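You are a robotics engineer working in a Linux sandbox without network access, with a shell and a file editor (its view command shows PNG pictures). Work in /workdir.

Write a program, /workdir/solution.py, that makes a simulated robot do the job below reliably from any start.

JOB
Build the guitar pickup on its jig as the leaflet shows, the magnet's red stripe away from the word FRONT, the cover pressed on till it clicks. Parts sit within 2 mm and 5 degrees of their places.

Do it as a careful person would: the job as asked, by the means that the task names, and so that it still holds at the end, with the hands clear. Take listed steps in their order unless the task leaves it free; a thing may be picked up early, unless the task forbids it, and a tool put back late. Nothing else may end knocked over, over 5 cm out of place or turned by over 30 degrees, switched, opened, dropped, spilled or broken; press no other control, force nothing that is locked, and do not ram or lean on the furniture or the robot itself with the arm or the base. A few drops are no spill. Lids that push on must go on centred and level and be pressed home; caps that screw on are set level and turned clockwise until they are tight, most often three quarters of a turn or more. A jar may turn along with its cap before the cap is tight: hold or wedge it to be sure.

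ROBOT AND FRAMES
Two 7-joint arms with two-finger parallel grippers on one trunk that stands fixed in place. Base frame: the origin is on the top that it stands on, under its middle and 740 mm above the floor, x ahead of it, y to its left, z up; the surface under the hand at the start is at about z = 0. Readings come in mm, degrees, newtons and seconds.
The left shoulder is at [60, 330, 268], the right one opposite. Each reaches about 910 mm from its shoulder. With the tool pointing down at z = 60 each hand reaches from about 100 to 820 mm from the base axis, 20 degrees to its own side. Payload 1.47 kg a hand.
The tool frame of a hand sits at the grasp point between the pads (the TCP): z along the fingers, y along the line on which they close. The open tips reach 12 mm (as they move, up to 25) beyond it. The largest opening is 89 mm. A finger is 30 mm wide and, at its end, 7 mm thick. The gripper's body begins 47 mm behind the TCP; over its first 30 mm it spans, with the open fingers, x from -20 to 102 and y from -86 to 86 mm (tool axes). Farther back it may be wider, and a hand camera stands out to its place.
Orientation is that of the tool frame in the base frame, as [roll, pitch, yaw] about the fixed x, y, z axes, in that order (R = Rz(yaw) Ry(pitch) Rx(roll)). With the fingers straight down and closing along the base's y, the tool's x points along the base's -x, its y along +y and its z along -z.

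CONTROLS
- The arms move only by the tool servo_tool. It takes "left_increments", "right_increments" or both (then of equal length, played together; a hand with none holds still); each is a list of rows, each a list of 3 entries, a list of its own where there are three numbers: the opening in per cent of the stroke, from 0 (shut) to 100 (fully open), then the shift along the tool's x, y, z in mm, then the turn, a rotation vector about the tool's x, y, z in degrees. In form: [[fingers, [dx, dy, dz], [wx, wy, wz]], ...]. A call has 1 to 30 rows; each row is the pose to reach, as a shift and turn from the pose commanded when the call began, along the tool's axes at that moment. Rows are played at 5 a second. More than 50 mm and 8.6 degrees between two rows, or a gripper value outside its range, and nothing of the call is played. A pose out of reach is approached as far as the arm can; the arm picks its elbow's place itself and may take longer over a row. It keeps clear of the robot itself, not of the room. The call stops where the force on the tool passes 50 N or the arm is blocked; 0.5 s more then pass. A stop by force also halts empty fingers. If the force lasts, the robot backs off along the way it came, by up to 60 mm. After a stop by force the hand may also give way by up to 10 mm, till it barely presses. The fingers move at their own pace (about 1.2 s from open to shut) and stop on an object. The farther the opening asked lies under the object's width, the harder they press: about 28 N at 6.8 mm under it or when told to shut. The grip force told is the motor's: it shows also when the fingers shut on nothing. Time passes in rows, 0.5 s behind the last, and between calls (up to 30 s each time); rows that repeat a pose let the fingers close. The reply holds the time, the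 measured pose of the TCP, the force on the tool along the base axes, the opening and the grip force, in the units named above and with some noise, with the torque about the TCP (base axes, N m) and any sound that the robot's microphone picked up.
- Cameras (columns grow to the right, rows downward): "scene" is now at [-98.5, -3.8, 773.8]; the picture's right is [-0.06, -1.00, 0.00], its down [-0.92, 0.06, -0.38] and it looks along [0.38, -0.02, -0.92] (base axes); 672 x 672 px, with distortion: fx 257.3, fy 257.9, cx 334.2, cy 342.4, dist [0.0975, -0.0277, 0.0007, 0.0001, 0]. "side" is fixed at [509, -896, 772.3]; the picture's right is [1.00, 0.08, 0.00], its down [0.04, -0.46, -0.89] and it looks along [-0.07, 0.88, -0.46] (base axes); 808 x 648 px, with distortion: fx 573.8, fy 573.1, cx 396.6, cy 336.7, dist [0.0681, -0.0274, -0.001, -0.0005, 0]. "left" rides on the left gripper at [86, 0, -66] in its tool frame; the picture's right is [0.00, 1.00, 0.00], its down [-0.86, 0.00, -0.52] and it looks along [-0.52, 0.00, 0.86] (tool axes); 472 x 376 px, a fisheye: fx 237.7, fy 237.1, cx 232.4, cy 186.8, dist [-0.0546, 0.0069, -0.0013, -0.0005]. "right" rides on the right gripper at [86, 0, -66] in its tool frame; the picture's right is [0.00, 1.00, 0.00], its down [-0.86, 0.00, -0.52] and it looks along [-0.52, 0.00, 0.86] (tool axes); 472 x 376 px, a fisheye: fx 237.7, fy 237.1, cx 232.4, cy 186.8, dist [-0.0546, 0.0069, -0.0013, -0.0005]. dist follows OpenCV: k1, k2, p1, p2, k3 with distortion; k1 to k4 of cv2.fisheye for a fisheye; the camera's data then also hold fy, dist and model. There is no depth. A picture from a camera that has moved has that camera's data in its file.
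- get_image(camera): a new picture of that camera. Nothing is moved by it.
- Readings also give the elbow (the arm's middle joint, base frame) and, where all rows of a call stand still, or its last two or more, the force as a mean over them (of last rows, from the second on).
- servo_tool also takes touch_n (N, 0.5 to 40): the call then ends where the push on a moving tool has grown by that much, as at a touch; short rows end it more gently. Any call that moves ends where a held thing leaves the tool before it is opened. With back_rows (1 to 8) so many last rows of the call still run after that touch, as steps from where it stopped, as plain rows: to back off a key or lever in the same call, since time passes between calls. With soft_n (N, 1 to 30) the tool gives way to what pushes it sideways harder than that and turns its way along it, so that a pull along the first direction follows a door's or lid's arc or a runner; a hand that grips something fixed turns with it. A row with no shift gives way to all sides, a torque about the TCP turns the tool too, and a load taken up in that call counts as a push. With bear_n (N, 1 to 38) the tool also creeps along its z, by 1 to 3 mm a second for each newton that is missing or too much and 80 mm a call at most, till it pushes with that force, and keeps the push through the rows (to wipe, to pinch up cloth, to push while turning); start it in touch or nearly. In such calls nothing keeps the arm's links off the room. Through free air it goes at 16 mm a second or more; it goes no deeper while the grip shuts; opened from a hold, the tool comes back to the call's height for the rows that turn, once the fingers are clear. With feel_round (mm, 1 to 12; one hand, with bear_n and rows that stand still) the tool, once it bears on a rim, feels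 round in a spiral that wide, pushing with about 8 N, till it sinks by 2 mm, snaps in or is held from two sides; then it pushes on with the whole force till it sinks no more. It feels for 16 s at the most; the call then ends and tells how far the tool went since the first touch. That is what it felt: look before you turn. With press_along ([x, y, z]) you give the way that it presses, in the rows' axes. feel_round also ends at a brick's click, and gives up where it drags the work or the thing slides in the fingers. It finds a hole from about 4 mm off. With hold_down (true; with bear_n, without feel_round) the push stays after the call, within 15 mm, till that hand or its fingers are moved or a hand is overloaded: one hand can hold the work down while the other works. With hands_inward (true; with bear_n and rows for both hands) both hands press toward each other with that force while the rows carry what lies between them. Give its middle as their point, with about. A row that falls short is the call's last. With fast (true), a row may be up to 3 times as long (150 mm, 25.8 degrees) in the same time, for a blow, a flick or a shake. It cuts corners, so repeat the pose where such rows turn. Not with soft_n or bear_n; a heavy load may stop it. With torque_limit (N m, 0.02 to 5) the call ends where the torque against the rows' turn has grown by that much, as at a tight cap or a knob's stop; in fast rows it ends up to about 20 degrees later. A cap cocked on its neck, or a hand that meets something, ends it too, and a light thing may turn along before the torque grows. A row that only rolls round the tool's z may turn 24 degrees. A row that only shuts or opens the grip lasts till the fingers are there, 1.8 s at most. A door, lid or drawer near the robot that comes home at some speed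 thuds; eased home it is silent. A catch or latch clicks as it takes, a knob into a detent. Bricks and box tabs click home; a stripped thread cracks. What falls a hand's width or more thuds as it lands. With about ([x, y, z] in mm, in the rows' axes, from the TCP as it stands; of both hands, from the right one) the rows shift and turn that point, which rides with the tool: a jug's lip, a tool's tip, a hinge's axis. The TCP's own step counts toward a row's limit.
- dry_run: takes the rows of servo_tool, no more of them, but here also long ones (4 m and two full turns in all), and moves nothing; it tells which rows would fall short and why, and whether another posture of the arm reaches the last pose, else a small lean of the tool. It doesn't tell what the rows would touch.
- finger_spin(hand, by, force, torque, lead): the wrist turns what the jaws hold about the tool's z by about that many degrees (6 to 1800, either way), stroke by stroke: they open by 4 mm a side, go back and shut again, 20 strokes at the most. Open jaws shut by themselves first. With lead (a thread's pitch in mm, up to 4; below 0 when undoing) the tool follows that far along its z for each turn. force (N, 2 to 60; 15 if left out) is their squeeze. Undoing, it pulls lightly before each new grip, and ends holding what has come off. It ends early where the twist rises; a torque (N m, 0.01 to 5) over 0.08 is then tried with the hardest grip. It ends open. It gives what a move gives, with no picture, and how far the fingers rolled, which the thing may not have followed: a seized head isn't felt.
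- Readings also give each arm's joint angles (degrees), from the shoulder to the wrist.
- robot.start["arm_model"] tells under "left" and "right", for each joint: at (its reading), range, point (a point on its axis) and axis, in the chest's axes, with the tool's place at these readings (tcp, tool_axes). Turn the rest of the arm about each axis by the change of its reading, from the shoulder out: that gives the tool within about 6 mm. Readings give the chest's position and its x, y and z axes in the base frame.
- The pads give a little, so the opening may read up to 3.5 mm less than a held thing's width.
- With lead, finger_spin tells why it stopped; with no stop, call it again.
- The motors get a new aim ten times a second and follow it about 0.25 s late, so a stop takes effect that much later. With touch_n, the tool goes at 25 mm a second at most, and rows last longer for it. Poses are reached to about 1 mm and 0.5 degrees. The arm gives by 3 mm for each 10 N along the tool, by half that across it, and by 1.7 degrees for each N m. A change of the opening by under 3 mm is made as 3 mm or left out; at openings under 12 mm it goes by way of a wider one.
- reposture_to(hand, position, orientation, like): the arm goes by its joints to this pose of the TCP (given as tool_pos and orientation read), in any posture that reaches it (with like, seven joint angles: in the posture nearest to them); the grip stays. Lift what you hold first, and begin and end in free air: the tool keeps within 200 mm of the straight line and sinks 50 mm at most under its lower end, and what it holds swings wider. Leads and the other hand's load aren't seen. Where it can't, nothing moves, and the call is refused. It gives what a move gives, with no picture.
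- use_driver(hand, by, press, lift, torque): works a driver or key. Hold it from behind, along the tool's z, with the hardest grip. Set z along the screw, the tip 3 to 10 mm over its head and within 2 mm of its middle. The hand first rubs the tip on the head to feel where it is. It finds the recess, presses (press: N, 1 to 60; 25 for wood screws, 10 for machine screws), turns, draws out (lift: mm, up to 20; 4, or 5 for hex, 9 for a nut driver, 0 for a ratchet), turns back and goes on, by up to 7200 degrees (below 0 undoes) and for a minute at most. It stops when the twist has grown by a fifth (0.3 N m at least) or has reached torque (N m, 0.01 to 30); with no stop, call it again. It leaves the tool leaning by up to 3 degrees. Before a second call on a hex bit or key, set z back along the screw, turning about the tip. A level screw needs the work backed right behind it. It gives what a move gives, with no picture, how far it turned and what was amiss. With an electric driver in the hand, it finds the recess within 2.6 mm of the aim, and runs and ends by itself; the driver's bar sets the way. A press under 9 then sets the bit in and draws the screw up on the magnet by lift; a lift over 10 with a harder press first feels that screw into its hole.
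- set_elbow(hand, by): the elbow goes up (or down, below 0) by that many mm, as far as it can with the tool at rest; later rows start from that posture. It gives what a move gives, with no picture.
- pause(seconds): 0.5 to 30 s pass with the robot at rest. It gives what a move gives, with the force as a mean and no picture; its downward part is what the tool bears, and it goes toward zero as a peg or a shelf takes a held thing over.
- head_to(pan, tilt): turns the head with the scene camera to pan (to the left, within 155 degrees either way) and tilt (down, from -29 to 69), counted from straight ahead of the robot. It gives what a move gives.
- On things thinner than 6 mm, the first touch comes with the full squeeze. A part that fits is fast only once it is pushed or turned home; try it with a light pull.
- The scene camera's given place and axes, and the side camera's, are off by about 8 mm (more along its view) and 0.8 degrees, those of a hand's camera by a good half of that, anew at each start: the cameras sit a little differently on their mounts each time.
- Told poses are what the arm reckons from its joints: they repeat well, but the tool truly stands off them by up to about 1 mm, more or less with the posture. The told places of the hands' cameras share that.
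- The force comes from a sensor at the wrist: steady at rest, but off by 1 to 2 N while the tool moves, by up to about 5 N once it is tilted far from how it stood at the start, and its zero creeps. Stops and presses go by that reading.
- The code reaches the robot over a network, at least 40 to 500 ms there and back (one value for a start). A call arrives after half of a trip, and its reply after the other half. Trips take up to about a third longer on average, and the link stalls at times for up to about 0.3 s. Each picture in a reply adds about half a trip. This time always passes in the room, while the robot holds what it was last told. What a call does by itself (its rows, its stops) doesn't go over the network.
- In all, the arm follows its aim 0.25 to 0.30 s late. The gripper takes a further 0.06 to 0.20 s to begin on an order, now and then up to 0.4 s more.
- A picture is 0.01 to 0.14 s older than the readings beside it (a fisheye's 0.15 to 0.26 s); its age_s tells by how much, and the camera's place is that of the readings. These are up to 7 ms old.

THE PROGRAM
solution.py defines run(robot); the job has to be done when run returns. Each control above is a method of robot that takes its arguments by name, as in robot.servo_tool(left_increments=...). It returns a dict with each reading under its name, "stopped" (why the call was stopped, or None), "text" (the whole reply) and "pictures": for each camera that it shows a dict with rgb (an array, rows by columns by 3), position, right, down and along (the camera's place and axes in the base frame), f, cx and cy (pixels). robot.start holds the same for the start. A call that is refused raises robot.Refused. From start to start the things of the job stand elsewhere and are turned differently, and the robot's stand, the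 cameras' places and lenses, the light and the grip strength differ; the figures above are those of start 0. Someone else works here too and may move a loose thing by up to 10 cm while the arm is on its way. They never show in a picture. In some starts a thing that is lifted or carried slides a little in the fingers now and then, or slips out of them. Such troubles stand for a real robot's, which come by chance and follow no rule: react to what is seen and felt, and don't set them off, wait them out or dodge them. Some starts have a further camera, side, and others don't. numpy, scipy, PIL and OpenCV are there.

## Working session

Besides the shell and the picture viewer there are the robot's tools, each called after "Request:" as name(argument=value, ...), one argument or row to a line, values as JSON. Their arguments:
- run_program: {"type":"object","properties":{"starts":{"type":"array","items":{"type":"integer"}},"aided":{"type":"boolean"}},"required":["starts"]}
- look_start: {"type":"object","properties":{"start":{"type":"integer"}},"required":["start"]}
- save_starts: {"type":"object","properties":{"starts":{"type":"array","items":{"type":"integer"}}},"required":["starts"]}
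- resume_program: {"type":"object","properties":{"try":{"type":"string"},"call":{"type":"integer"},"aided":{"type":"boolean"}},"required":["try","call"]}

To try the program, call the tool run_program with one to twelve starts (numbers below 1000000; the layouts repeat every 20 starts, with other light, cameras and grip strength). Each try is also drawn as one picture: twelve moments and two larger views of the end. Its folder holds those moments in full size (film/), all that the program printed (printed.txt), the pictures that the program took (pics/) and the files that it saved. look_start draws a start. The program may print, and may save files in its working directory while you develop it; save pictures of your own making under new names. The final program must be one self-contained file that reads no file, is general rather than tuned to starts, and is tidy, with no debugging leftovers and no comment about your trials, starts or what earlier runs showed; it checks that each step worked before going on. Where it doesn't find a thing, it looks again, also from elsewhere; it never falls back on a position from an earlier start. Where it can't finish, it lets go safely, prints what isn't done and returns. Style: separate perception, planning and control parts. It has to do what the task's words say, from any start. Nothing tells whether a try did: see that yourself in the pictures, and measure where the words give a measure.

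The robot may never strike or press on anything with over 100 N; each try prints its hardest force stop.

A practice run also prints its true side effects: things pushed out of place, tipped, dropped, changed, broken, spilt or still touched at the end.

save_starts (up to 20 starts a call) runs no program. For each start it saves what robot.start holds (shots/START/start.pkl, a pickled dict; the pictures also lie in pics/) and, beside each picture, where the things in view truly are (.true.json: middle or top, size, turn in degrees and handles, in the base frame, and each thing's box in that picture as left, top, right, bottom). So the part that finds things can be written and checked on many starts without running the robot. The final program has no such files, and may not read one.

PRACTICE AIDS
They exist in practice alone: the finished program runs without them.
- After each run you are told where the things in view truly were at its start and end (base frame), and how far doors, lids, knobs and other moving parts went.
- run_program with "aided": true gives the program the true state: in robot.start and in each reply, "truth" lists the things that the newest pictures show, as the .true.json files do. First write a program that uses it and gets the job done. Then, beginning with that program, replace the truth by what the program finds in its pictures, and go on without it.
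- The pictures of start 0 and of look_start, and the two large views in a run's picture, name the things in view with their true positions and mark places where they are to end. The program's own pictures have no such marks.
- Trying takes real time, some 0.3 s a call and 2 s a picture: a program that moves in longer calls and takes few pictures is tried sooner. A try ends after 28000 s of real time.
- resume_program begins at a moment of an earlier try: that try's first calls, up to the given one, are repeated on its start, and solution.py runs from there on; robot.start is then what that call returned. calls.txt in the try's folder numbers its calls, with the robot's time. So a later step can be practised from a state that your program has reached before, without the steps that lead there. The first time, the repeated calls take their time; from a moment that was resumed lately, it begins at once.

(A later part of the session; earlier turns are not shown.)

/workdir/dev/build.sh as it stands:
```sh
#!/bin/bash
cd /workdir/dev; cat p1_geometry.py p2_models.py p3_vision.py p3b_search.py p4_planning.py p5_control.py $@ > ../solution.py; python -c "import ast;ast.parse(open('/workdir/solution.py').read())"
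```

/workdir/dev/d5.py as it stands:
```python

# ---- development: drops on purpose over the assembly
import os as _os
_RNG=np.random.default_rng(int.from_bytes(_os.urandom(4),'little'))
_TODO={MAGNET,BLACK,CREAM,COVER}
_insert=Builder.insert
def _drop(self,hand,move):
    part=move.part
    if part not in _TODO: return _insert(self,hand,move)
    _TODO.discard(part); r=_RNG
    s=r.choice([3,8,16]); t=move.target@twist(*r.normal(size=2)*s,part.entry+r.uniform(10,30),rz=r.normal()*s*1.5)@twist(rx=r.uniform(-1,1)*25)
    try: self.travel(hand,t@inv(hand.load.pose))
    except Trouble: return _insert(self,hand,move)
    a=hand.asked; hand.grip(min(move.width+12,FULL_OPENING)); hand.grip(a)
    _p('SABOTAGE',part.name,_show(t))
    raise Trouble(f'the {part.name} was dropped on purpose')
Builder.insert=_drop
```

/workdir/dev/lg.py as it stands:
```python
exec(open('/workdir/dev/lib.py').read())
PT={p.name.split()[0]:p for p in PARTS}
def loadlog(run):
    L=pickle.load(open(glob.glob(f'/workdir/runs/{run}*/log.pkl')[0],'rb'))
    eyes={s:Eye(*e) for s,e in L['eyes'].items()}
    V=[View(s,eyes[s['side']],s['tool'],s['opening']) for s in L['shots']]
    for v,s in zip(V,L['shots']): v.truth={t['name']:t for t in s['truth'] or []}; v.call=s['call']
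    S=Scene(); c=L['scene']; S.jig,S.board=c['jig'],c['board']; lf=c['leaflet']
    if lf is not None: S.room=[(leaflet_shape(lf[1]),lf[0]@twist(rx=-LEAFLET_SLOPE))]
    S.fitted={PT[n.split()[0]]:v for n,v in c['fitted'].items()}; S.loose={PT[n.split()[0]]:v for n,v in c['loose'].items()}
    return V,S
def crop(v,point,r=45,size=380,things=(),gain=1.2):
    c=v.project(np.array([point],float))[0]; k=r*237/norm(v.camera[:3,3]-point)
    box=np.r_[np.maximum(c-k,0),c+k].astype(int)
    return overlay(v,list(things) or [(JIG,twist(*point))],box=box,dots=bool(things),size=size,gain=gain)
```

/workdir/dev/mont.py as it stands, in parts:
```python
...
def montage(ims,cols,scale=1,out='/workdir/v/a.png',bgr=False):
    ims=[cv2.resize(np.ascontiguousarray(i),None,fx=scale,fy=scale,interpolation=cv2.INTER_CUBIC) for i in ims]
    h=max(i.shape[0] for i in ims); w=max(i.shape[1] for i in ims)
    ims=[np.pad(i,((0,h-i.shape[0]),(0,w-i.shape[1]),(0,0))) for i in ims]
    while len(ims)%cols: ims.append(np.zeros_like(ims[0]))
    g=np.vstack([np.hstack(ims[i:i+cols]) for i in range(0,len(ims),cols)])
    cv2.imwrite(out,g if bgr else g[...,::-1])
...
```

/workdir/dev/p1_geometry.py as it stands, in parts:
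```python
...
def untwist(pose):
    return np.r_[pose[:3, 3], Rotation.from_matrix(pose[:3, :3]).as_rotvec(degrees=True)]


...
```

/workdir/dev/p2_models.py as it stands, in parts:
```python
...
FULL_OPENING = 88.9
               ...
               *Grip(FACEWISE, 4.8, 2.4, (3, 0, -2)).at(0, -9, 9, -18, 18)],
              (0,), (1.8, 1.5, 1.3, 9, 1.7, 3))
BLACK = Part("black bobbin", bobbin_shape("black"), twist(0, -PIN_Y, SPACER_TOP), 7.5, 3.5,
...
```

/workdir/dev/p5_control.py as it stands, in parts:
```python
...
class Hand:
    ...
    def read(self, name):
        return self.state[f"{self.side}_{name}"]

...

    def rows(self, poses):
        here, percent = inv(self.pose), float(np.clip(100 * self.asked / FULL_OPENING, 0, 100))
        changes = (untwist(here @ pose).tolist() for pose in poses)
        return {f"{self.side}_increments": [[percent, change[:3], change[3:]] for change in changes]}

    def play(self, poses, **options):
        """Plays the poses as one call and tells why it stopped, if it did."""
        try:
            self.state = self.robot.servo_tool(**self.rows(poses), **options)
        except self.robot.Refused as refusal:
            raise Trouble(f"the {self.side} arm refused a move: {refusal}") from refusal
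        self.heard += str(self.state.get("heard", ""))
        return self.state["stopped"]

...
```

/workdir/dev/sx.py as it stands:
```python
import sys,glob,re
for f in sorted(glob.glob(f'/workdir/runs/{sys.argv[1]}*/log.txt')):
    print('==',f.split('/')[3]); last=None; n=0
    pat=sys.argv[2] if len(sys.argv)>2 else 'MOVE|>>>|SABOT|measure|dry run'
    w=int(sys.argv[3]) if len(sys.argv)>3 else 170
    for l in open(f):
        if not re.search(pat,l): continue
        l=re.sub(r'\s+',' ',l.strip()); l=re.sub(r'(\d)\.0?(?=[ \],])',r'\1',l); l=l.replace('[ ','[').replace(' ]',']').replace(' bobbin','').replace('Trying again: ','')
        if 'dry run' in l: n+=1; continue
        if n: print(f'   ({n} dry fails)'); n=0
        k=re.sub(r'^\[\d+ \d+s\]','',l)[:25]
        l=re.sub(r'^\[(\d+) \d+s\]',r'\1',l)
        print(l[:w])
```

Request:
run_program(
  starts=[29],
  aided=true,
)

```text
start 29: the program ran to its end; ended at 565 s after 425 calls; force stops 0; side effects: none; picture: runs/030_start29/film.png
truly, at the start (base frame, mm): pickup baseplate middle [156.0, 56.0, 16.0], turned -129.0 degrees; bar magnet middle [340.0, 230.0, 20.0], turned 90.0 degrees; black coil bobbin middle [438.0, 0.0, 6.0], turned -96.0 degrees; cream coil bobbin middle [313.0, -136.0, 6.0], turned 24.0 degrees; pickup cover middle [283.0, -37.0, 19.0], turned 16.0 degrees; guitar pickup leaflet middle [586.0, 68.0, 133.0], turned -93.0 degrees; pickup jig middle [295.0, 90.0, 22.0], turned -90.0 degrees; pickup work board middle [295.0, 90.0, 9.0], turned -90.0 degrees; yellow pedal lead middle [314.0, -373.0, 4.0]; yellow patch plug middle [205.0, -352.0, 7.0], turned -90.0 degrees
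truly, at the end (base frame, mm): pickup baseplate middle [296.0, 90.0, 38.0], turned 90.0 degrees; bar magnet middle [296.0, 90.0, 39.0], turned -90.0 degrees; black coil bobbin middle [288.0, 90.0, 47.0], turned -90.0 degrees; cream coil bobbin middle [303.0, 90.0, 47.0], turned 90.0 degrees; pickup cover middle [296.0, 90.0, 45.0], turned 90.0 degrees; green pedal lead middle [314.0, -457.0, 4.0]; yellow pedal lead middle [314.0, -373.0, 4.0]; green patch plug middle [205.0, -436.0, 7.0], turned -90.0 degrees; yellow patch plug middle [205.0, -394.0, 7.0], turned -90.0 degrees; green patch plug middle [205.0, -478.0, 7.0], turned -90.0 degrees; yellow patch plug middle [205.0, -352.0, 7.0], turned -90.0 degrees; blue patch plug middle [205.0, 532.0, 7.0], turned -90.0 degrees; blue pedal lead middle [314.0, 553.0, 4.0]; blue patch plug middle [205.0, 574.0, 7.0], turned -90.0 degrees; red patch plug middle [205.0, 616.0, 7.0], turned -90.0 degrees; red pedal lead middle [314.0, 637.0, 4.0]
truly, parts that move: drum pad set volume knob turns from 0 (shut) to 270 (open) degrees: 0 at the start, 0 to 0 on the way, 0 at the end; teal box back wall turns from 90 (shut) to 0 (open) degrees: -0 at the start, -0 to -0 on the way, -0 at the end
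Trying again: there is no clear way for the left hand.
Trying again: the magnet does not sit right.
Trying again: the cover has been moved.
The pickup is built, and its cover has clicked.
```

```bash
cd /workdir; grep "dry run" runs/030_start29/log.txt | sed 's/  */ /g' | cut -c1-330 | head -12; grep -E "magnet|follow|lower|load|release" runs/030_start29/log.txt | sed 's/  */ /g' | sed -n 14,36p | cut -c1-220
```

```text
[120 109s] dry run fails left 4 [339. 229. 65. 0. 0. 90.] [295. 89. 82. -0. 0. -90.] [ 11. -14. 9. 163. 4. 31. 107.] left : row 5, 6 (row 5: the arm would meet the robot's body; short by 10.0 mm and 88.0 degrees; another posture of the arm reaches the last pose)
[121 110s] dry run fails left 5 [339. 229. 65. 0. 0. 90.] [295. 89. 82. -0. 0. -90.] [ 11. -14. 9. 163. 4. 31. 107.] left : row 5, 6, 7 (row 5: the arm would meet the robot's body; short by 0.0 mm and 66.0 degrees; another posture of the arm reaches the last pose)
[122 111s] dry run fails left 5 [339. 229. 65. 0. 0. 90.] [295. 89. 82. -0. 0. -90.] [ 11. -14. 9. 163. 4. 31. 107.] left : row 6, 7 (row 6: the arm would meet the robot's body; short by 0.0 mm and 90.0 degrees; another posture of the arm reaches the last pose)
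[123 113s] dry run fails left 6 [339. 229. 65. 0. 0. 90.] [295. 89. 82. -0. 0. -90.] [ 11. -14. 9. 163. 4. 31. 107.] left : row 6, 7, 8 (row 6: the arm would meet the robot's body; short by 0.0 mm and 90.0 degrees; another posture of the arm reaches the last pose)
[124 113s] dry run fails left 5 [339. 229. 65. 0. 0. 90.] [295. 89. 82. -0. 0. -90.] [ 11. -14. 9. 163. 4. 31. 107.] left : row 5, 6 (row 5: the arm would meet the robot's body; short by 19.0 mm and 90.0 degrees; another posture of the arm reaches the last pose)
[246 226s] dry run fails left 2 [ 304. -141. 63. -0. 0. -167.] [ 293. -145. 46. -0. -0. 24.] [ 37. 27. 27. 114. -17. 43. -92.] left : row 4, 5, 6 (row 4: joint 7 at its end (1 is at the shoulder); short by 1.0 mm and 52.0 degrees; another posture of the arm reaches the last pose)
[247 227s] dry run fails left 4 [ 304. -141. 63. -0. 0. -167.] [ 293. -145. 46. -0. -0. 24.] [ 37. 27. 27. 114. -17. 43. -92.] left : row 5, 6, 7, 8 (row 5: joint 7 at its end (1 is at the shoulder); short by 2.0 mm and 51.0 degrees; another posture of the arm reaches the last pose)
[248 228s] dry run fails left 5 [ 304. -141. 63. -0. 0. -167.] [ 293. -145. 46. -0. -0. 24.] [ 37. 27. 27. 114. -17. 43. -92.] left : row 5, 6, 7, 8, 9 (row 5: joint 7 at its end (1 is at the shoulder); short by 1.0 mm and 53.0 degrees; another posture of the arm reaches the last pose)
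[249 229s] dry run fails left 5 [ 304. -141. 63. -0. 0. -167.] [ 293. -145. 46. -0. -0. 24.] [ 37. 27. 27. 114. -17. 43. -92.] left : row 6, 7, 8, 9 (row 6: joint 7 at its end (1 is at the shoulder); short by 0.0 mm and 52.0 degrees; another posture of the arm reaches the last pose)
[250 230s] dry run fails left 5 [ 304. -141. 63. -0. 0. -167.] [ 293. -145. 46. -0. -0. 24.] [ 37. 27. 27. 114. -17. 43. -92.] left : row 6, 7, 8, 9 (row 6: joint 7 at its end (1 is at the shoulder); short by 20.0 mm and 52.0 degrees; another posture of the arm reaches the last pose)
[251 231s] dry run fails left 6 [ 304. -141. 63. -0. 0. -167.] [ 293. -145. 46. -0. -0. 24.] [ 37. 27. 27. 114. -17. 43. -92.] left : row 7, 8, 9, 10, 11, 12 (row 7: joint 2, 7 at its end (1 is at the shoulder); short by 1.0 mm and 57.0 degrees; another posture of the arm reaches the last pose)
[335 307s] dry run fails left 2 [ 274. -41. 74. -0. -0. -164.] [283. -37. 61. -0. 0. 17.] [ 55. 7. 5. 137. -1. 36. -103.] left : row 4, 5, 6 (row 4: joint 7 at its end (1 is at the shoulder); short by 1.0 mm and 58.0 degrees; another posture of the arm reaches the last pose)
[142 128s] measure magnet True [25, 26] [339.5 228.5 16.9 -0. -0. 90.5] [0.99, 0.99] true [340.0, 229.0, 20.0] y90.0 t0
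[146 132s] MOVE left magnet fit [ 0. 0. 26.5 180. 0. 180. ] 18.3 cost 18 at [ 339.5 228.5 43.4 -180. 0. -89.5] to [294.6 89.4 36.3 -0. 0. -89.4]
[147 132s] confirm magnet True 27 [339.4 228.9 16.9 0. 0. 90.9] 0.98 true [340.0, 229.0, 20.0] y90.0 t0
[151 134s] lower False [-0.04 0.71 -0.23 0. 0.1 -0.11] [ 0.1 0.1 -0.1] 18.1
[153 136s] load 28 [ -0.1 -0. 26.8 180. 0.1 179.6] unbound [ 1.2 -0.1 25.3 -179.9 -1. 179.5] prior [ -0. -0.7 26.8 -180. 0.1 -179.9] 0.99
[159 142s] follow True 29 [ -0.1 -0. 26.8 180. 0.1 179.6] unbound [ 1.5 -0.1 25. -179.8 -1.3 179.5] side [ -0.1 -0. 26.8 -180. 0.2 179.4] 0.91 true [295.0, 90.0, 58.0] y-90.0 t0
[170 147s] lower True [-0.08 0.19 -6.1 -0.2 -0.14 -0. ] [-2.5 -0.9 7.8] 10.8
[170 147s] release [294.7 89.3 39.9 0.2 -0.1 -89.6] 10.8 22.0
[179 154s] offset magnet True [30, 31] [-0.22 0.35 0.75 3.01 1.77 -1.41] [0.85, 0.89] [0.57 0.31] true [295.0, 90.0, 39.0] y-90.0 t0
>>> Trying again: the magnet does not sit right.
[185 161s] measure magnet True [32, 33] [294.2 89.4 36.2 0. -0. -89.5] [0.88, 0.88] true [295.0, 90.0, 39.0] y-90.0 t0
[191 166s] offset magnet True [34, 35] [-0.55 -0.21 0.33 1.77 -1.39 0.33] [0.93, 0.93] [0.77 0.48] true [295.0, 90.0, 39.0] y-90.0 t0
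[207 185s] lower False [-0.06 0.07 0.81 -0.2 0. -0.09] [-0.2 0. -0.4] 65.9
[209 187s] load 39 [ 7. 0.2 26.4 179.9 -0.2 89.9] unbound [ 7.2 0.2 26.2 179.8 -0.3 90.1] prior [ 6.7 -0.2 26.4 179.9 -0.2 90.1] 0.7
[214 191s] follow True 40 [ 7. 0.2 26.4 179.9 -0.2 89.9] unbound [ 7. 0.1 26.5 179.9 -0.6 90.4] side [ 7.1 0.1 26.4 179.9 -0.2 90.1] 0.89 true [287.0, 90.0, 60.0] y-90.0 t0
[219 194s] lower True [ 0.35 0.34 -9.5 0. 0.06 -0.32] [-0.3 1. 5.2] 57.6
[221 196s] follow True 41 [ 7. 0.2 26.4 179.9 -0.2 89.9] unbound [ 7. 0.1 26.4 179.9 -0.5 90.3] side [ 7.1 0.1 26.4 179.9 -0.2 90. ] 0.9 true [287.0, 89.0, 59.0] y-90.0 t0
[230 201s] lower True [ 0.42 0.11 -2.71 0. 0.16 -0.14] [0.2 1.3 4.2] 57.6
[230 201s] release [286.4 89.4 41.4 0.2 0. -89.2] 57.6 22.0
[260 235s] lower False [-0.38 -0.21 -0.16 -0.1 0. -0.23] [ 0. 0.1 -0.3] 23.6
[262 237s] load 47 [ -21.6 0.4 27.2 -179.9 0.4 -179.4] unbound [ -22.3 0.4 27.6 180. 1.2 -179.2] prior [ -20.8 0.4 27.2 -179.9 -0.2 -180. ] 0.71
[272 244s] lower True [ 0.34 0.29 -3.2 0.21 -0.35 0.15] [0. 0.2 3.6] 14.8
[272 244s] release [366.5 -79.7 8.3 -0.2 -0.4 90.6] 14.8 20.8
```

```bash
cd /workdir/dev; python - <<'E'
p='/workdir/dev/p5_control.py'; s=open(p).read()
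i=s.index('    def rows(self, poses):'); j=s.index('    def play(self')
s=s[:i]+'''    def rows(self, poses):
        """The poses as the robot takes them; the rotation vectors run on past half a turn."""
        here, percent = inv(self.pose), float(np.clip(100 * self.asked / FULL_OPENING, 0, 100))
        rows, last = [], np.zeros(3)
        for pose in poses:
            shift, turn = np.split(untwist(here @ pose), 2)
            last = min(turn, turn * (1 - 360 / max(norm(turn), 1e-9)), key=lambda either: norm(either - last))
            rows.append([percent, shift.tolist(), last.tolist()])
        return {f"{self.side}_increments": rows}

'''+s[j:]
open(p,'w').write(s)
p='/workdir/dev/p2_models.py'; s=open(p).read()
s=s.replace("(1.8, 1.5, 1.3, 9, 1.7, 3)","(1.8, 1.5, 1.3, 9, 2.1, 3)")
open(p,'w').write(s)
E
./build.sh d3.py d5.py
```

```text
(no output)
```

Request:
run_program(
  starts=[21,26,31,35],
  aided=true,
)

```text
start 21: the program ran to its end; ended at 379 s after 201 calls; force stops 0; side effects: none; picture: runs/031_start21/film.png
truly, at the start (base frame, mm): pickup baseplate middle [192.0, 174.0, 16.0], turned 98.0 degrees; bar magnet middle [340.0, 130.0, 20.0], turned 90.0 degrees; black coil bobbin middle [403.0, -154.0, 15.0], turned -109.0 degrees; cream coil bobbin middle [200.0, -123.0, 15.0], turned 101.0 degrees; pickup cover middle [311.0, -155.0, 19.0], turned 93.0 degrees; guitar pickup leaflet middle [581.0, 59.0, 133.0], turned -85.0 degrees; pickup jig middle [295.0, -10.0, 22.0], turned -90.0 degrees; pickup work board middle [295.0, -10.0, 9.0], turned -90.0 degrees; yellow pedal lead middle [314.0, -473.0, 4.0]; yellow patch plug middle [205.0, -452.0, 7.0], turned -90.0 degrees; blue pedal lead middle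 [314.0, 453.0, 4.0]
truly, at the end (base frame, mm): pickup baseplate middle [295.0, -10.0, 38.0], turned 90.0 degrees; bar magnet middle [295.0, -21.0, 42.0], turned -82.0 degrees; black coil bobbin middle [403.0, -154.0, 15.0], turned -109.0 degrees; cream coil bobbin middle [200.0, -123.0, 15.0], turned 101.0 degrees; pickup cover middle [311.0, -155.0, 19.0], turned 93.0 degrees; blue pedal lead middle [314.0, 453.0, 4.0]; yellow pedal lead middle [314.0, -473.0, 4.0]; blue patch plug middle [205.0, 432.0, 7.0], turned -90.0 degrees; yellow patch plug middle [205.0, -452.0, 7.0], turned -90.0 degrees; blue patch plug middle [205.0, 474.0, 7.0], turned -90.0 degrees; yellow patch plug middle [205.0, -494.0, 7.0], turned -90.0 degrees; red pedal lead middle [314.0, 537.0, 4.0]; red patch plug middle [205.0, 516.0, 7.0], turned -90.0 degrees; green patch plug middle [205.0, -536.0, 7.0], turned -90.0 degrees; green pedal lead middle [314.0, -557.0, 4.0]; red patch plug middle [205.0, 558.0, 7.0], turned -90.0 degrees
Trying again: the magnet was dropped on purpose.
Trying again: the magnet lies out of the hands' reach.
Trying again: the magnet lies out of the hands' reach.
Trying again: the magnet lies out of the hands' reach.
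Trying again: the magnet lies out of the hands' reach.
Trying again: the magnet lies out of the hands' reach.
Trying again: the magnet lies out of the hands' reach.
Trying again: the magnet lies out of the hands' reach.
Trying again: the magnet lies out of the hands' reach.
Trying again: the magnet lies out of the hands' reach.
Trying again: the magnet lies out of the hands' reach.
Trying again: the magnet lies out of the hands' reach.
Trying again: the magnet lies out of the hands' reach.
Trying again: the magnet lies out of the hands' reach.
Gave up, as the magnet could not be fitted. Not done: the magnet is not fitted, the black bobbin is not fitted, the cream bobbin is not fitted, the cover is not fitted, the cover is not pressed home.

start 26: the program ran to its end; ended at 1193 s after 667 calls; force stops 0; side effects: none; picture: runs/031_start26/film.png
truly, at the start (base frame, mm): pickup baseplate middle [257.0, 217.0, 20.0], turned 145.0 degrees; bar magnet middle [340.0, 180.0, 20.0], turned 90.0 degrees; black coil bobbin middle [445.0, 166.0, 6.0], turned 53.0 degrees; cream coil bobbin middle [170.0, -75.0, 11.0], turned -147.0 degrees; pickup cover middle [281.0, -130.0, 19.0], turned -29.0 degrees; guitar pickup leaflet middle [607.0, -14.0, 133.0], turned -88.0 degrees; pickup jig middle [295.0, 40.0, 22.0], turned -90.0 degrees; pickup work board middle [295.0, 40.0, 9.0], turned -90.0 degrees; blue pedal lead middle [314.0, 503.0, 4.0]; blue patch plug middle [205.0, 482.0, 7.0], turned -90.0 degrees; drum pad set volume knob middle [811.0, -220.0, 84.0], turned to 0.0 degrees (shut 0.0, open 270.0); blue patch plug middle [205.0, 524.0, 7.0], turned -90.0 degrees; yellow pedal lead middle [314.0, -423.0, 4.0]; red pedal lead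 middle [314.0, 587.0, 4.0]
truly, at the end (base frame, mm): pickup baseplate middle [295.0, 40.0, 38.0], turned 90.0 degrees; bar magnet middle [295.0, 40.0, 39.0], turned -90.0 degrees; black coil bobbin middle [267.0, 189.0, 16.0], turned 91.0 degrees; cream coil bobbin middle [169.0, -75.0, 11.0], turned -146.0 degrees; pickup cover middle [281.0, -130.0, 19.0], turned -29.0 degrees; yellow pedal lead middle [314.0, -423.0, 4.0]; yellow patch plug middle [205.0, -402.0, 7.0], turned -90.0 degrees; yellow patch plug middle [205.0, -444.0, 7.0], turned -90.0 degrees; green pedal lead middle [314.0, -507.0, 4.0]; blue pedal lead middle [314.0, 503.0, 4.0]; green patch plug middle [205.0, -486.0, 7.0], turned -90.0 degrees; blue patch plug middle [205.0, 482.0, 7.0], turned -90.0 degrees; green patch plug middle [205.0, -528.0, 7.0], turned -90.0 degrees; blue patch plug middle [205.0, 524.0, 7.0], turned -90.0 degrees; red patch plug middle [205.0, 566.0, 7.0], turned -90.0 degrees; red pedal lead middle [314.0, 587.0, 4.0]
truly, parts that move: drum pad set volume knob turns from 0 (shut) to 270 (open) degrees: 0 at the start, 0 to 0 on the way, 0 at the end
Trying again: the magnet was dropped on purpose.
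Trying again: the black bobbin was dropped on purpose.
Gave up, as the black bobbin could not be fitted. Not done: the black bobbin is not fitted, the cream bobbin is not fitted, the cover is not fitted, the cover is not pressed home.

start 31: the program ran to its end; ended at 1171 s after 695 calls; force stops 0; side effects: none; picture: runs/031_start31/film.png
truly, at the start (base frame, mm): pickup baseplate middle [188.0, 73.0, 16.0], turned -127.0 degrees; bar magnet middle [340.0, 130.0, 20.0], turned 90.0 degrees; black coil bobbin middle [451.0, 35.0, 6.0], turned -158.0 degrees; cream coil bobbin middle [157.0, 215.0, 6.0], turned -89.0 degrees; pickup cover middle [293.0, -150.0, 19.0], turned -90.0 degrees; pickup jig middle [295.0, -10.0, 22.0], turned -90.0 degrees; guitar pickup leaflet middle [595.0, 23.0, 133.0], turned -91.0 degrees; pickup work board middle [295.0, -10.0, 9.0], turned -90.0 degrees; blue pedal lead middle [314.0, 453.0, 4.0]; blue patch plug middle [205.0, 432.0, 7.0], turned -90.0 degrees; blue patch plug middle [205.0, 474.0, 7.0], turned -90.0 degrees; red pedal lead middle [314.0, 537.0, 4.0]
truly, at the end (base frame, mm): pickup baseplate middle [295.0, -10.0, 38.0], turned 90.0 degrees; bar magnet middle [295.0, -10.0, 39.0], turned -90.0 degrees; black coil bobbin middle [287.0, -10.0, 47.0], turned 90.0 degrees; cream coil bobbin middle [303.0, -10.0, 47.0], turned -90.0 degrees; pickup cover middle [295.0, -10.0, 45.0], turned 90.0 degrees; blue pedal lead middle [314.0, 453.0, 4.0]; yellow pedal lead middle [314.0, -473.0, 4.0]; yellow patch plug middle [205.0, -452.0, 7.0], turned -90.0 degrees; blue patch plug middle [205.0, 432.0, 7.0], turned -90.0 degrees; blue patch plug middle [205.0, 474.0, 7.0],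 turned -90.0 degrees; yellow patch plug middle [205.0, -494.0, 7.0], turned -90.0 degrees; red pedal lead middle [314.0, 537.0, 4.0]; red patch plug middle [205.0, 516.0, 7.0], turned -90.0 degrees; green patch plug middle [205.0, -536.0, 7.0], turned -90.0 degrees; green pedal lead middle [314.0, -557.0, 4.0]; red patch plug middle [205.0, 558.0, 7.0], turned -90.0 degrees
Trying again: the magnet was dropped on purpose.
Trying again: the magnet does not sit right.
Trying again: the black bobbin was dropped on purpose.
Trying again: the cream bobbin was dropped on purpose.
Trying again: the cream bobbin did not come up.
Trying again: the cover was dropped on purpose.
The pickup is built, and its cover has clicked.

start 35: the program ran to its end; ended at 1680 s after 878 calls; force stops 0; side effects: none; picture: runs/031_start35/film.png
truly, at the start (base frame, mm): pickup baseplate middle [161.0, 25.0, 16.0], turned -33.0 degrees; bar magnet middle [340.0, 130.0, 20.0], turned 90.0 degrees; black coil bobbin middle [456.0, -62.0, 6.0], turned -176.0 degrees; cream coil bobbin middle [209.0, -82.0, 15.0], turned 106.0 degrees; pickup cover middle [305.0, -188.0, 19.0], turned 26.0 degrees; pickup jig middle [295.0, -10.0, 22.0], turned -90.0 degrees; guitar pickup leaflet middle [605.0, -37.0, 133.0], turned -92.0 degrees; pickup work board middle [295.0, -10.0, 9.0], turned -90.0 degrees; yellow pedal lead middle [314.0, -473.0, 4.0]; yellow patch plug middle [205.0, -452.0, 7.0], turned -90.0 degrees; blue pedal lead middle [314.0, 453.0, 4.0]; blue patch plug middle [205.0, 432.0, 7.0], turned -90.0 degrees
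truly, at the end (base frame, mm): pickup baseplate middle [348.0, 134.0, 20.0], turned -91.0 degrees; bar magnet middle [295.0, -11.0, 38.0], turned -90.0 degrees; black coil bobbin middle [261.0, 139.0, 16.0], turned 90.0 degrees; cream coil bobbin middle [209.0, -82.0, 15.0], turned 106.0 degrees; pickup cover middle [305.0, -188.0, 19.0], turned 26.0 degrees; blue pedal lead middle [314.0, 453.0, 4.0]; yellow pedal lead middle [314.0, -473.0, 4.0]; blue patch plug middle [205.0, 432.0, 7.0], turned -90.0 degrees; yellow patch plug middle [205.0, -452.0, 7.0], turned -90.0 degrees; blue patch plug middle [205.0, 474.0, 7.0], turned -90.0 degrees; yellow patch plug middle [205.0, -494.0, 7.0], turned -90.0 degrees; red pedal lead middle [314.0, 537.0, 4.0]; red patch plug middle [205.0, 516.0, 7.0], turned -90.0 degrees; green patch plug middle [205.0, -536.0, 7.0], turned -90.0 degrees; green pedal lead middle [314.0, -557.0, 4.0]; red patch plug middle [205.0, 558.0, 7.0], turned -90.0 degrees
truly, parts that move: drum pad set volume knob turns from 0 (shut) to 270 (open) degrees: 0 at the start, 0 to 0 on the way, 0 at the end
Trying again: the magnet was dropped on purpose.
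Trying again: the fingers met something beside the magnet.
Trying again: the fingers met something beside the magnet.
Trying again: the fingers met something beside the magnet.
Trying again: the fingers met something beside the magnet.
Trying again: the left hand did not get through (stopped in row 14 (left hand): the held thing left the tool; the commanded pose is now the measured one).
Trying again: the magnet did not come up.
Trying again: the black bobbin was dropped on purpose.
Trying again: the left hand did not get through (stopped in row 12 (left hand): the held thing left the tool; the commanded pose is now the measured one).
Trying again: the black bobbin does not sit right.
Trying again: the black bobbin does not sit right.
Trying again: the black bobbin does not sit right.
Trying again: the right hand did not get through (stopped in row 19 (right hand): the held thing left the tool; the commanded pose is now the measured one).
Gave up, as the black bobbin could not be fitted. Not done: the black bobbin is not fitted, the cream bobbin is not fitted, the cover is not fitted, the cover is not pressed home.
```

```bash
cd /workdir; python dev/sx.py 031_start21 "SABOT|measure mag" 150 | sed -n 3,7p; python dev/sx.py 031_start26 "MOVE|>>>|SABOT|measure [mb][al]|release" 165 | sed -n 6,44p
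```

```text
127 SABOTAGE magnet [287.4 -26.3 77.5 5.7 0 -96]
136 measure magnet True [25, 26] [294.7 -21.2 39.3 18.5 -5.3 -82] [0.95, 0.97] true [295, -21, 42] y-82 t15
142 measure magnet True [27, 28] [294.6 -21.1 39.8 16 -4 -82.7] [0.91, 0.83] true [295, -21, 42] y-82 t15
148 measure magnet True [29, 30] [295.2 -21.1 39.9 16.9 -4.4 -82.6] [0.87, 0.94] true [295, -21, 42] y-82 t15
153 measure magnet True [31, 32] [295 -21.2 39.7 15.5 -4.6 -82.3] [0.96, 0.95] true [295, -21, 42] y-82 t15
118 MOVE left magnet fit [0 0 26.5 180 0 0] 18.3 cost 9 at [340.6 180.1 43.4 -180 0 90.3] to [295 39.6 36.3 -0 0 -90.4]
132 SABOTAGE magnet [285.7 38.5 68.8 8.8 0 -104.6]
132 release [285.6 38.5 69.2 8.9 0.2 -104.4] 2.4 0.1
>>> the magnet was dropped on purpose.
141 measure magnet False [25, 26] [285.6 38.5 69.2 8.9 0.2 -104.4] [0.16, 0.21] true [243, 48, 23] y143 t30
153 measure magnet True [29, 30] [244.2 48.4 20.1 -17.6 25.1 142.9] [0.87, 0.99] true [243, 48, 23] y143 t30
157 MOVE left magnet LAY [2.8 0 29.9 180 20 180] 18.3 cost 70 at [227.1 50 44.7 -164 -5.9 -31.2] to [242 170.4 8.9 -0 -0 90]
176 release [242.4 170.3 8.5 0.3 -0.1 90.2] 11.2 20.6
185 measure magnet True [33, 34] [242.6 169.7 8.9 -0 -0 89.4] [0.91, 0.99] true [242, 170, 12] y89 t0
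189 MOVE left magnet fit [0 0 26.5 180 0 0] 18.3 cost 35 at [242.6 169.7 35.4 180 -0 89.4] to [295 39.6 36.3 -0 0 -90.4]
213 release [295.8 39.5 40.2 0.2 -0.1 -89.5] 10.9 24.6
228 measure black True [40, 41] [445.6 165.7 0 -0 0 52.9] [0.9, 0.92] true [445, 166, 6] y53 t0
232 MOVE left black fit [0 0 24.2 180 0 -90] 66 cost 0 at [445.6 165.7 24.2 180 -0 -37.1] to [287.7 39.4 41.2 0 0 90.2]
244 SABOTAGE black [278.5 34.6 73.1 -1.4 0 89.1]
244 release [278.5 34.3 73.6 -1.4 -0.1 89] 49.6 0.1
>>> the black was dropped on purpose.
253 measure black True [44, 45] [267.6 34.9 34.1 90 -0.1 88.2] [0.83, 0.76] true [272, 35, 34] y89 t90
257 MOVE left black LAY [0 18.9 -5.7 90 -90 0] 66 cost 1566 at [261.9 35 53 -179.9 -0 -1.8] to [279.3 166.7 16.5 90 0 90.6]
277 release [279.2 166.8 15.9 89.9 -0.2 90.6] 57.6 27.3
286 measure black True [48, 49] [278.9 166.4 16.1 90 0.2 91] [0.55, 0.98] true [284, 167, 16] y91 t90
290 MOVE left black LAY [0 19.4 15.8 -180 -80 -90] 66 cost 91 at [294.7 166.7 35.5 179.8 10 1] to [246.5 167.5 12.2 25 0 -59.4]
309 release [246.4 167.8 12 24.6 0.2 -59.6] 57.6 27.1
318 measure black True [52, 53] [247.1 167.3 20 -180 0 120.4] [0.82, 0.8] true [247, 168, 15] y-60 t180
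324 MOVE left black LAY [0 9.7 -17.2 -0 50 -90] 66 cost 114 at [255.5 172.2 37.2 -180 -50 -149.6] to [269.3 187.9 20 112.1 -0 -89.4]
342 release [269.2 187.8 19.9 111.8 0.2 -89.3] 57.6 28.0
351 measure black True [56, 57] [261.6 187.8 16.1 -90 -0.2 -88.8] [0.57, 0.89] true [266, 188, 16] y91 t90
355 MOVE left black LAY [-0 -19.4 15.8 180 -80 90] 66 cost 91 at [277.4 188.2 35.5 179.8 10 1.1] to [246.5 167.5 12.2 -25 -0 120.6]
373 release [246.8 167.6 11.8 -24.8 -0.1 120.4] 57.6 27.2
382 measure black True [60, 61] [247.9 167.7 20 180 0 120.8] [0.83, 0.78] true [248, 168, 15] y-60 t180
388 MOVE left black LAY [0 9.7 -17.2 -0 50 -90] 66 cost 114 at [256.2 172.6 37.2 -180 -50 -149.2] to [269.3 187.9 20 112.1 -0 -89.4]
406 release [269.7 187.6 20.1 112.2 -0 -89.5] 57.6 27.5
415 measure black True [64, 65] [261.6 188 16.2 90 0.4 90.8] [0.59, 0.99] true [267, 188, 16] y90 t90
419 MOVE left black LAY [0 19.4 15.8 -180 -80 -90] 66 cost 91 at [277.5 188.3 35.6 179.6 10 0.7] to [246.5 167.5 12.2 25 0 -59.4]
438 release [247.1 167.5 12.2 24.9 -0.2 -59.5] 57.6 27.4
447 measure black True [68, 69] [247.3 167.4 20 -180 0 120.6] [0.8, 0.8] true [247, 168, 15] y-60 t180
453 MOVE left black LAY [0 9.7 -17.2 -0 50 -90] 66 cost 114 at [255.6 172.4 37.2 -180 -50 -149.4] to [269.3 187.9 20 112.1 -0 -89.4]
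472 release [269.6 187.6 20.1 111.9 -0.2 -89.1] 57.6 27.8
481 measure black True [72, 73] [261.4 187.6 16.1 -90 -0.1 -89.6] [0.58, 0.92] true [266, 188, 16] y90 t90
485 MOVE left black LAY [-0 -19.4 15.8 180 -80 90] 66 cost 91 at [277.2 187.8 35.5 179.9 10 0.4] to [246.5 167.5 12.2 -25 -0 120.6]
```

```bash
cd /workdir; python dev/sx.py 031_start35 "MOVE|>>>|SABOT|measure [mb][al]|offset" 165 | sed -n 6,42p
```

```text
111 MOVE left magnet fit [0 0 26.5 180 0 0] 18.3 cost 13 at [339.8 130.4 43.4 180 0 90.2] to [294.9 -10.1 36.3 -0 0 -89.8]
125 SABOTAGE magnet [294.4 -12.3 68 11.1 0 -93.6]
>>> the magnet was dropped on purpose.
134 measure magnet True [25, 26] [294.8 -12.4 42.8 176.2 -3.1 -89.8] [0.86, 1] true [295, -13, 41] y-90 t7
138 MOVE left magnet LAY [2 0 -25.1 -0 -30 0] 18.3 cost 1497 at [296.5 -13.1 68 175.7 26.9 -91.9] to [339 130.7 21.6 -180 0 -89.5]
159 measure magnet True [29, 30] [319.6 133.8 13.6 -180 0 99.6] [0.95, 0.98] true [320, 133, 12] y-81 t180
163 MOVE left magnet LAY [-0 -0 -19.7 -0 0 90] 57.7 cost 1464 at [319.6 133.8 33.3 180 0 9.6] to [339 130.7 21.6 180 -0 90.5]
>>> the fingers met something beside the magnet.
175 measure magnet True [32, 33] [319.5 133.8 13.6 180 0 99.6] [0.9, 0.81] true [320, 133, 12] y-81 t180
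179 MOVE left magnet LAY [-0 -0 -19.7 0 0 -90] 57.7 cost 1474 at [319.5 133.8 33.3 -180 0 -170.4] to [339 130.7 21.6 -180 0 -89.5]
>>> the fingers met something beside the magnet.
190 measure magnet True [35, 36] [319.6 133.8 13.6 180 0 99.4] [0.96, 0.91] true [320, 133, 12] y-81 t180
194 MOVE left magnet LAY [15 0 -21.7 -0 0 180] 15.3 cost 1489 at [317.1 148.6 35.3 -180 -0 -80.6] to [339 130.7 21.6 180 -0 90.5]
>>> the fingers met something beside the magnet.
205 measure magnet True [38, 39] [319.8 133.6 13.6 180 0 99.2] [0.69, 0.9] true [320, 133, 12] y-81 t180
209 MOVE left magnet LAY [18 0 -21.7 -0 0 0] 15.3 cost 1502 at [316.9 151.4 35.3 180 0 99.2] to [339 130.7 21.6 -180 0 -89.5]
>>> the fingers met something beside the magnet.
221 measure magnet True [41, 42] [318.3 133.3 15.1 152.3 -0.2 99.3] [0.89, 0.93] true [320, 133, 12] y-81 t180
227 MOVE left magnet LAY [0 16.7 -16.4 0 70 -90] 57.7 cost 17 at [325.4 134.4 37.4 179.8 -42.3 -170.5] to [341.3 130.7 22.2 90 0 -89.5]
248 measure magnet True [45, 46] [317.4 130.2 8.9 -0 -0 89.6] [0.97, 1] true [317, 129, 12] y89 t0
253 MOVE left magnet fit [0 0 26.5 180 0 0] 18.3 cost 15 at [317.4 130.2 35.4 180 -0 89.6] to [294.9 -10.1 36.3 -0 0 -89.8]
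>>> the left hand did not get through (stopped in row 14 (left hand): the held thing left the tool; the commanded pose is now the measured one).
273 measure magnet True [49, 50] [306.2 61.8 8.9 -0 -0 -0.4] [0.92, 1] true [306, 61, 12] y-1 t0
278 MOVE left magnet LAY [0 12 24.5 180 0 -90] 57.7 cost 62 at [306.3 73.8 33.4 -180 -0 -90.4] to [283.4 121.2 8.9 -0 -0 90.5]
>>> the magnet did not come up.
295 measure magnet True [53, 54] [307.3 62.3 8.9 -0 0 -0] [1, 1] true [307, 61, 12] y0 t0
300 MOVE left magnet LAY [0 12 24.5 180 0 90] 57.7 cost 72 at [307.3 74.3 33.4 -180 0 90] to [283.4 121.2 8.9 0 0 -89.5]
325 measure magnet True [57, 58] [284.7 120.6 8.9 0 0 -89] [0.96, 0.98] true [285, 120, 12] y-89 t0
329 MOVE left magnet fit [0 0 26.5 180 0 0] 18.3 cost 9 at [284.7 120.6 35.4 -180 0 -89] to [294.9 -10.1 36.3 -0 0 -89.8]
364 offset magnet True [62, 63] [0.33 0.21 -0.91 2.33 -0.56 0.82] [0.95, 1] [0.73 0.32] true [295, -11, 38] y-89 t0
370 measure black True [64, 65] [456 -61.5 0 0 -0 4] [0.85, 0.86] true [456, -62, 6] y-176 t0
374 MOVE left black fit [0 0 24.2 180 0 -90] 66 cost 0 at [456 -61.5 24.2 -180 0 -86] to [286.7 -10 41.2 0 -0 90.1]
387 SABOTAGE black [302.1 -27.8 67.4 6.9 -0 118.5]
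>>> the black was dropped on purpose.
396 measure black False [68, 69] [301.3 -28 66.9 7.1 0.3 118.4] [0.2, 0.31] true [328, -26, 34] y-102 t90
408 measure black True [72, 73] [332.7 -26.5 34.1 -90 0.2 77.9] [0.67, 0.95] true [328, -26, 34] y-102 t90
412 MOVE left black LAY [-0 -19.9 12.9 180 80 -90] 66 cost 95 at [320.1 -23.8 54 179.8 -10 -12.1] to [287.5 117.8 13.9 -40 -0 90.4]
```

```bash
cd /workdir; python dev/sx.py 031_start35 "MOVE|>>>|SABOT|measure [mb][al]|offset" 165 | sed -n 43,70p; python dev/sx.py 031_start35 "lower|touch|release|confirm" 130 | sed -n 8,22p; cd dev; cat > t11.py <<'E'
exec(open('/workdir/dev/lg.py').read())
V,S=loadlog('031_start35'); W,_=loadlog('031_start26')
ims=[crop(V[25],(295,-13,41)),crop(V[26],(295,-13,41)),crop(V[29],(328,132,12)),crop(V[30],(328,132,12)),crop(W[56],(266,188,16),gain=1.8),crop(W[57],(266,188,16),gain=1.8)]
montage(ims,'/workdir/v/a.png',3) if 0 else cv2.imwrite('/workdir/v/a.png',np.vstack([np.hstack([cv2.resize(i,(380,380))[...,::-1] for i in r]) for r in (ims[:3],ims[3:])]))
E
python t11.py
```

```text
441 measure black True [76, 77] [290.4 117.3 20 -180 -0 89.8] [0.79, 0.63] true [290, 117, 15] y-90 t180
447 MOVE left black LAY [0 9.7 -17.2 -0 50 -90] 66 cost 125 at [300.1 117.3 37.2 180 -50 179.8] to [269 117.7 20 112.1 0 -89.6]
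>>> the left hand did not get through (stopped in row 12 (left hand): the held thing left the tool; the commanded pose is now the measured one).
467 measure black True [80, 81] [281.7 116.6 9 -0 -0 -92.6] [0.87, 0.93] true [282, 116, 15] y87 t0
471 MOVE left black fit [0 0 24.2 180 0 90] 66 cost 0 at [281.7 116.6 33.2 180 0 -2.6] to [286.7 -10 41.2 -0 0 -89.9]
503 offset black False [85, 86] [0.08 1.54 0.94 0.31 0.06 -0.42] [0.42, 0.28] [0.02 0.18] true [225, -14, 15] y90 t0
>>> the black does not sit right.
509 measure black False [87, 88] [287.1 -9.9 39.4 -0.1 -0.1 -90.3] [0.29, 0.39] true [225, -14, 15] y90 t0
522 measure black True [91, 92] [225.1 -13.1 9 0 -0 -89.7] [0.85, 0.79] true [225, -14, 15] y90 t0
528 MOVE left black fit [0 4 24.2 180 0 90] 66 cost 4 at [229.1 -13.1 33.2 180 -0 0.3] to [287.2 -10.2 41.2 -0 0 -90]
560 offset black False [96, 97] [-0.87 1.78 0.43 1.86 2.48 -2.06] [0.35, 0.29] [0.04 0.2] true [265, -10, 34] y97 t90
>>> the black does not sit right.
566 measure black False [98, 99] [287 -9.7 39.6 0 0 -90] [0.18, 0.31] true [265, -10, 34] y97 t90
579 measure black True [102, 103] [270.9 -9.2 34.2 90 0.3 -83.1] [0.7, 0.83] true [265, -10, 34] y97 t90
583 MOVE left black LAY [0 19.1 19.7 -180 -70 -90] 66 cost 92 at [251.4 -11.7 53.3 179.7 20 -173.2] to [225.6 117.2 11 15 0 -89.6]
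613 measure black True [106, 107] [225.4 117.2 9 0 0 -90.2] [0.94, 0.89] true [226, 117, 15] y90 t0
617 MOVE right black fit [0 0 24.2 180 0 90] 66 cost 0 at [225.4 117.2 33.2 -180 -0 -0.2] to [287 -10.2 41.2 -0 0 -89.9]
648 offset black False [111, 112] [0.87 1.07 -0.6 2.9 -0.64 -0.25] [0.37, 0.32] [0.03 0.14] true [267, -11, 34] y87 t90
>>> the black does not sit right.
654 measure black False [113, 114] [286.4 -9.9 39.8 0.1 0 -90.4] [0.24, 0.24] true [267, -11, 34] y87 t90
667 measure black True [117, 118] [261.1 -10.8 34.2 90 0.3 87.5] [0.51, 0.68] true [267, -11, 34] y87 t90
672 MOVE right black LAY [0 24.5 6.7 -180 -60 -90] 66 cost 130 at [267.8 -11 58.6 179.6 30 -2.7] to [261 117.5 13.9 40 -0 90.2]
699 measure black True [121, 122] [259.6 118.1 20 -180 -0 89.4] [0.74, 0.84] true [259, 117, 15] y89 t180
705 MOVE right black LAY [0 9.7 -17.2 -0 50 -90] 66 cost 117 at [269.3 118 37.2 180 -50 179.4] to [249.2 138.7 20 112.1 0 -89.8]
>>> the right hand did not get through (stopped in row 19 (right hand): the held thing left the tool; the commanded pose is now the measured one).
724 measure black True [125, 126] [240.1 120.5 20 -180 -0 -35.5] [0.87, 0.63] true [241, 120, 15] y-35 t180
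731 MOVE left black LAY [0 9.7 -17.2 -0 50 -90] 66 cost 114 at [234.5 112.6 37.2 180 -50 54.5] to [269.3 138.8 20 112.1 0 -89.8]
757 measure black True [129, 130] [262.4 138.6 16.3 90 -0.4 89.8] [0.72, 0.78] true [268, 138, 16] y-90 t90
112 confirm magnet True 23 [339.7 130.1 16.9 -0 -0 89.8] 0.93 true [340, 130, 20] y90 t0
117 lower False [0.03 -0.2 -0.23 0.1 -0.2 0.06] [0.1 0.2 0.6] 18.3
125 release [294.4 -12.4 67.3 11 0.1 -93.3] 2.4 0.0
139 confirm magnet True 27 [294.8 -13.1 42.8 176.2 -3.1 -90.2] 0.88 true [295, -13, 41] y-90 t7
143 lower False [0.52 -0.32 -0.2 -0.24 0.06 0.15] [0.2 0.4 0.3] 18.8
150 touch left [339.2 128.1 59.5 179.5 29.9 -91.1] [-0.1 0.1 1.1]
150 release [338.9 131 34.4 179.9 -0 -89.8] 11.2 24.0
164 confirm magnet True 31 [319.6 133.9 13.6 -180 0 99.1] 0.81 true [320, 133, 12] y-81 t180
167 lower True [0.25 1.45 -5.17 -0.2 0.2 0.19] [-0.6 -1.1 7.6] 58.8
167 release None 58.8 2.2
180 confirm magnet True 34 [319.3 134 13.6 180 0 99.8] 0.96 true [320, 133, 12] y-81 t180
182 lower True [0.1 -0.96 -5.47 0.2 -0.3 0.02] [-1.4 -1.2 6.5] 58.4
182 release None 58.4 2.2
195 confirm magnet True 37 [319.6 133.9 13.6 180 0 99.3] 0.92 true [320, 133, 12] y-81 t180
197 lower True [0.33 -0.39 -5.43 0.1 -0.1 -0.33] [-2 1.3 6.3] 15.3
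```

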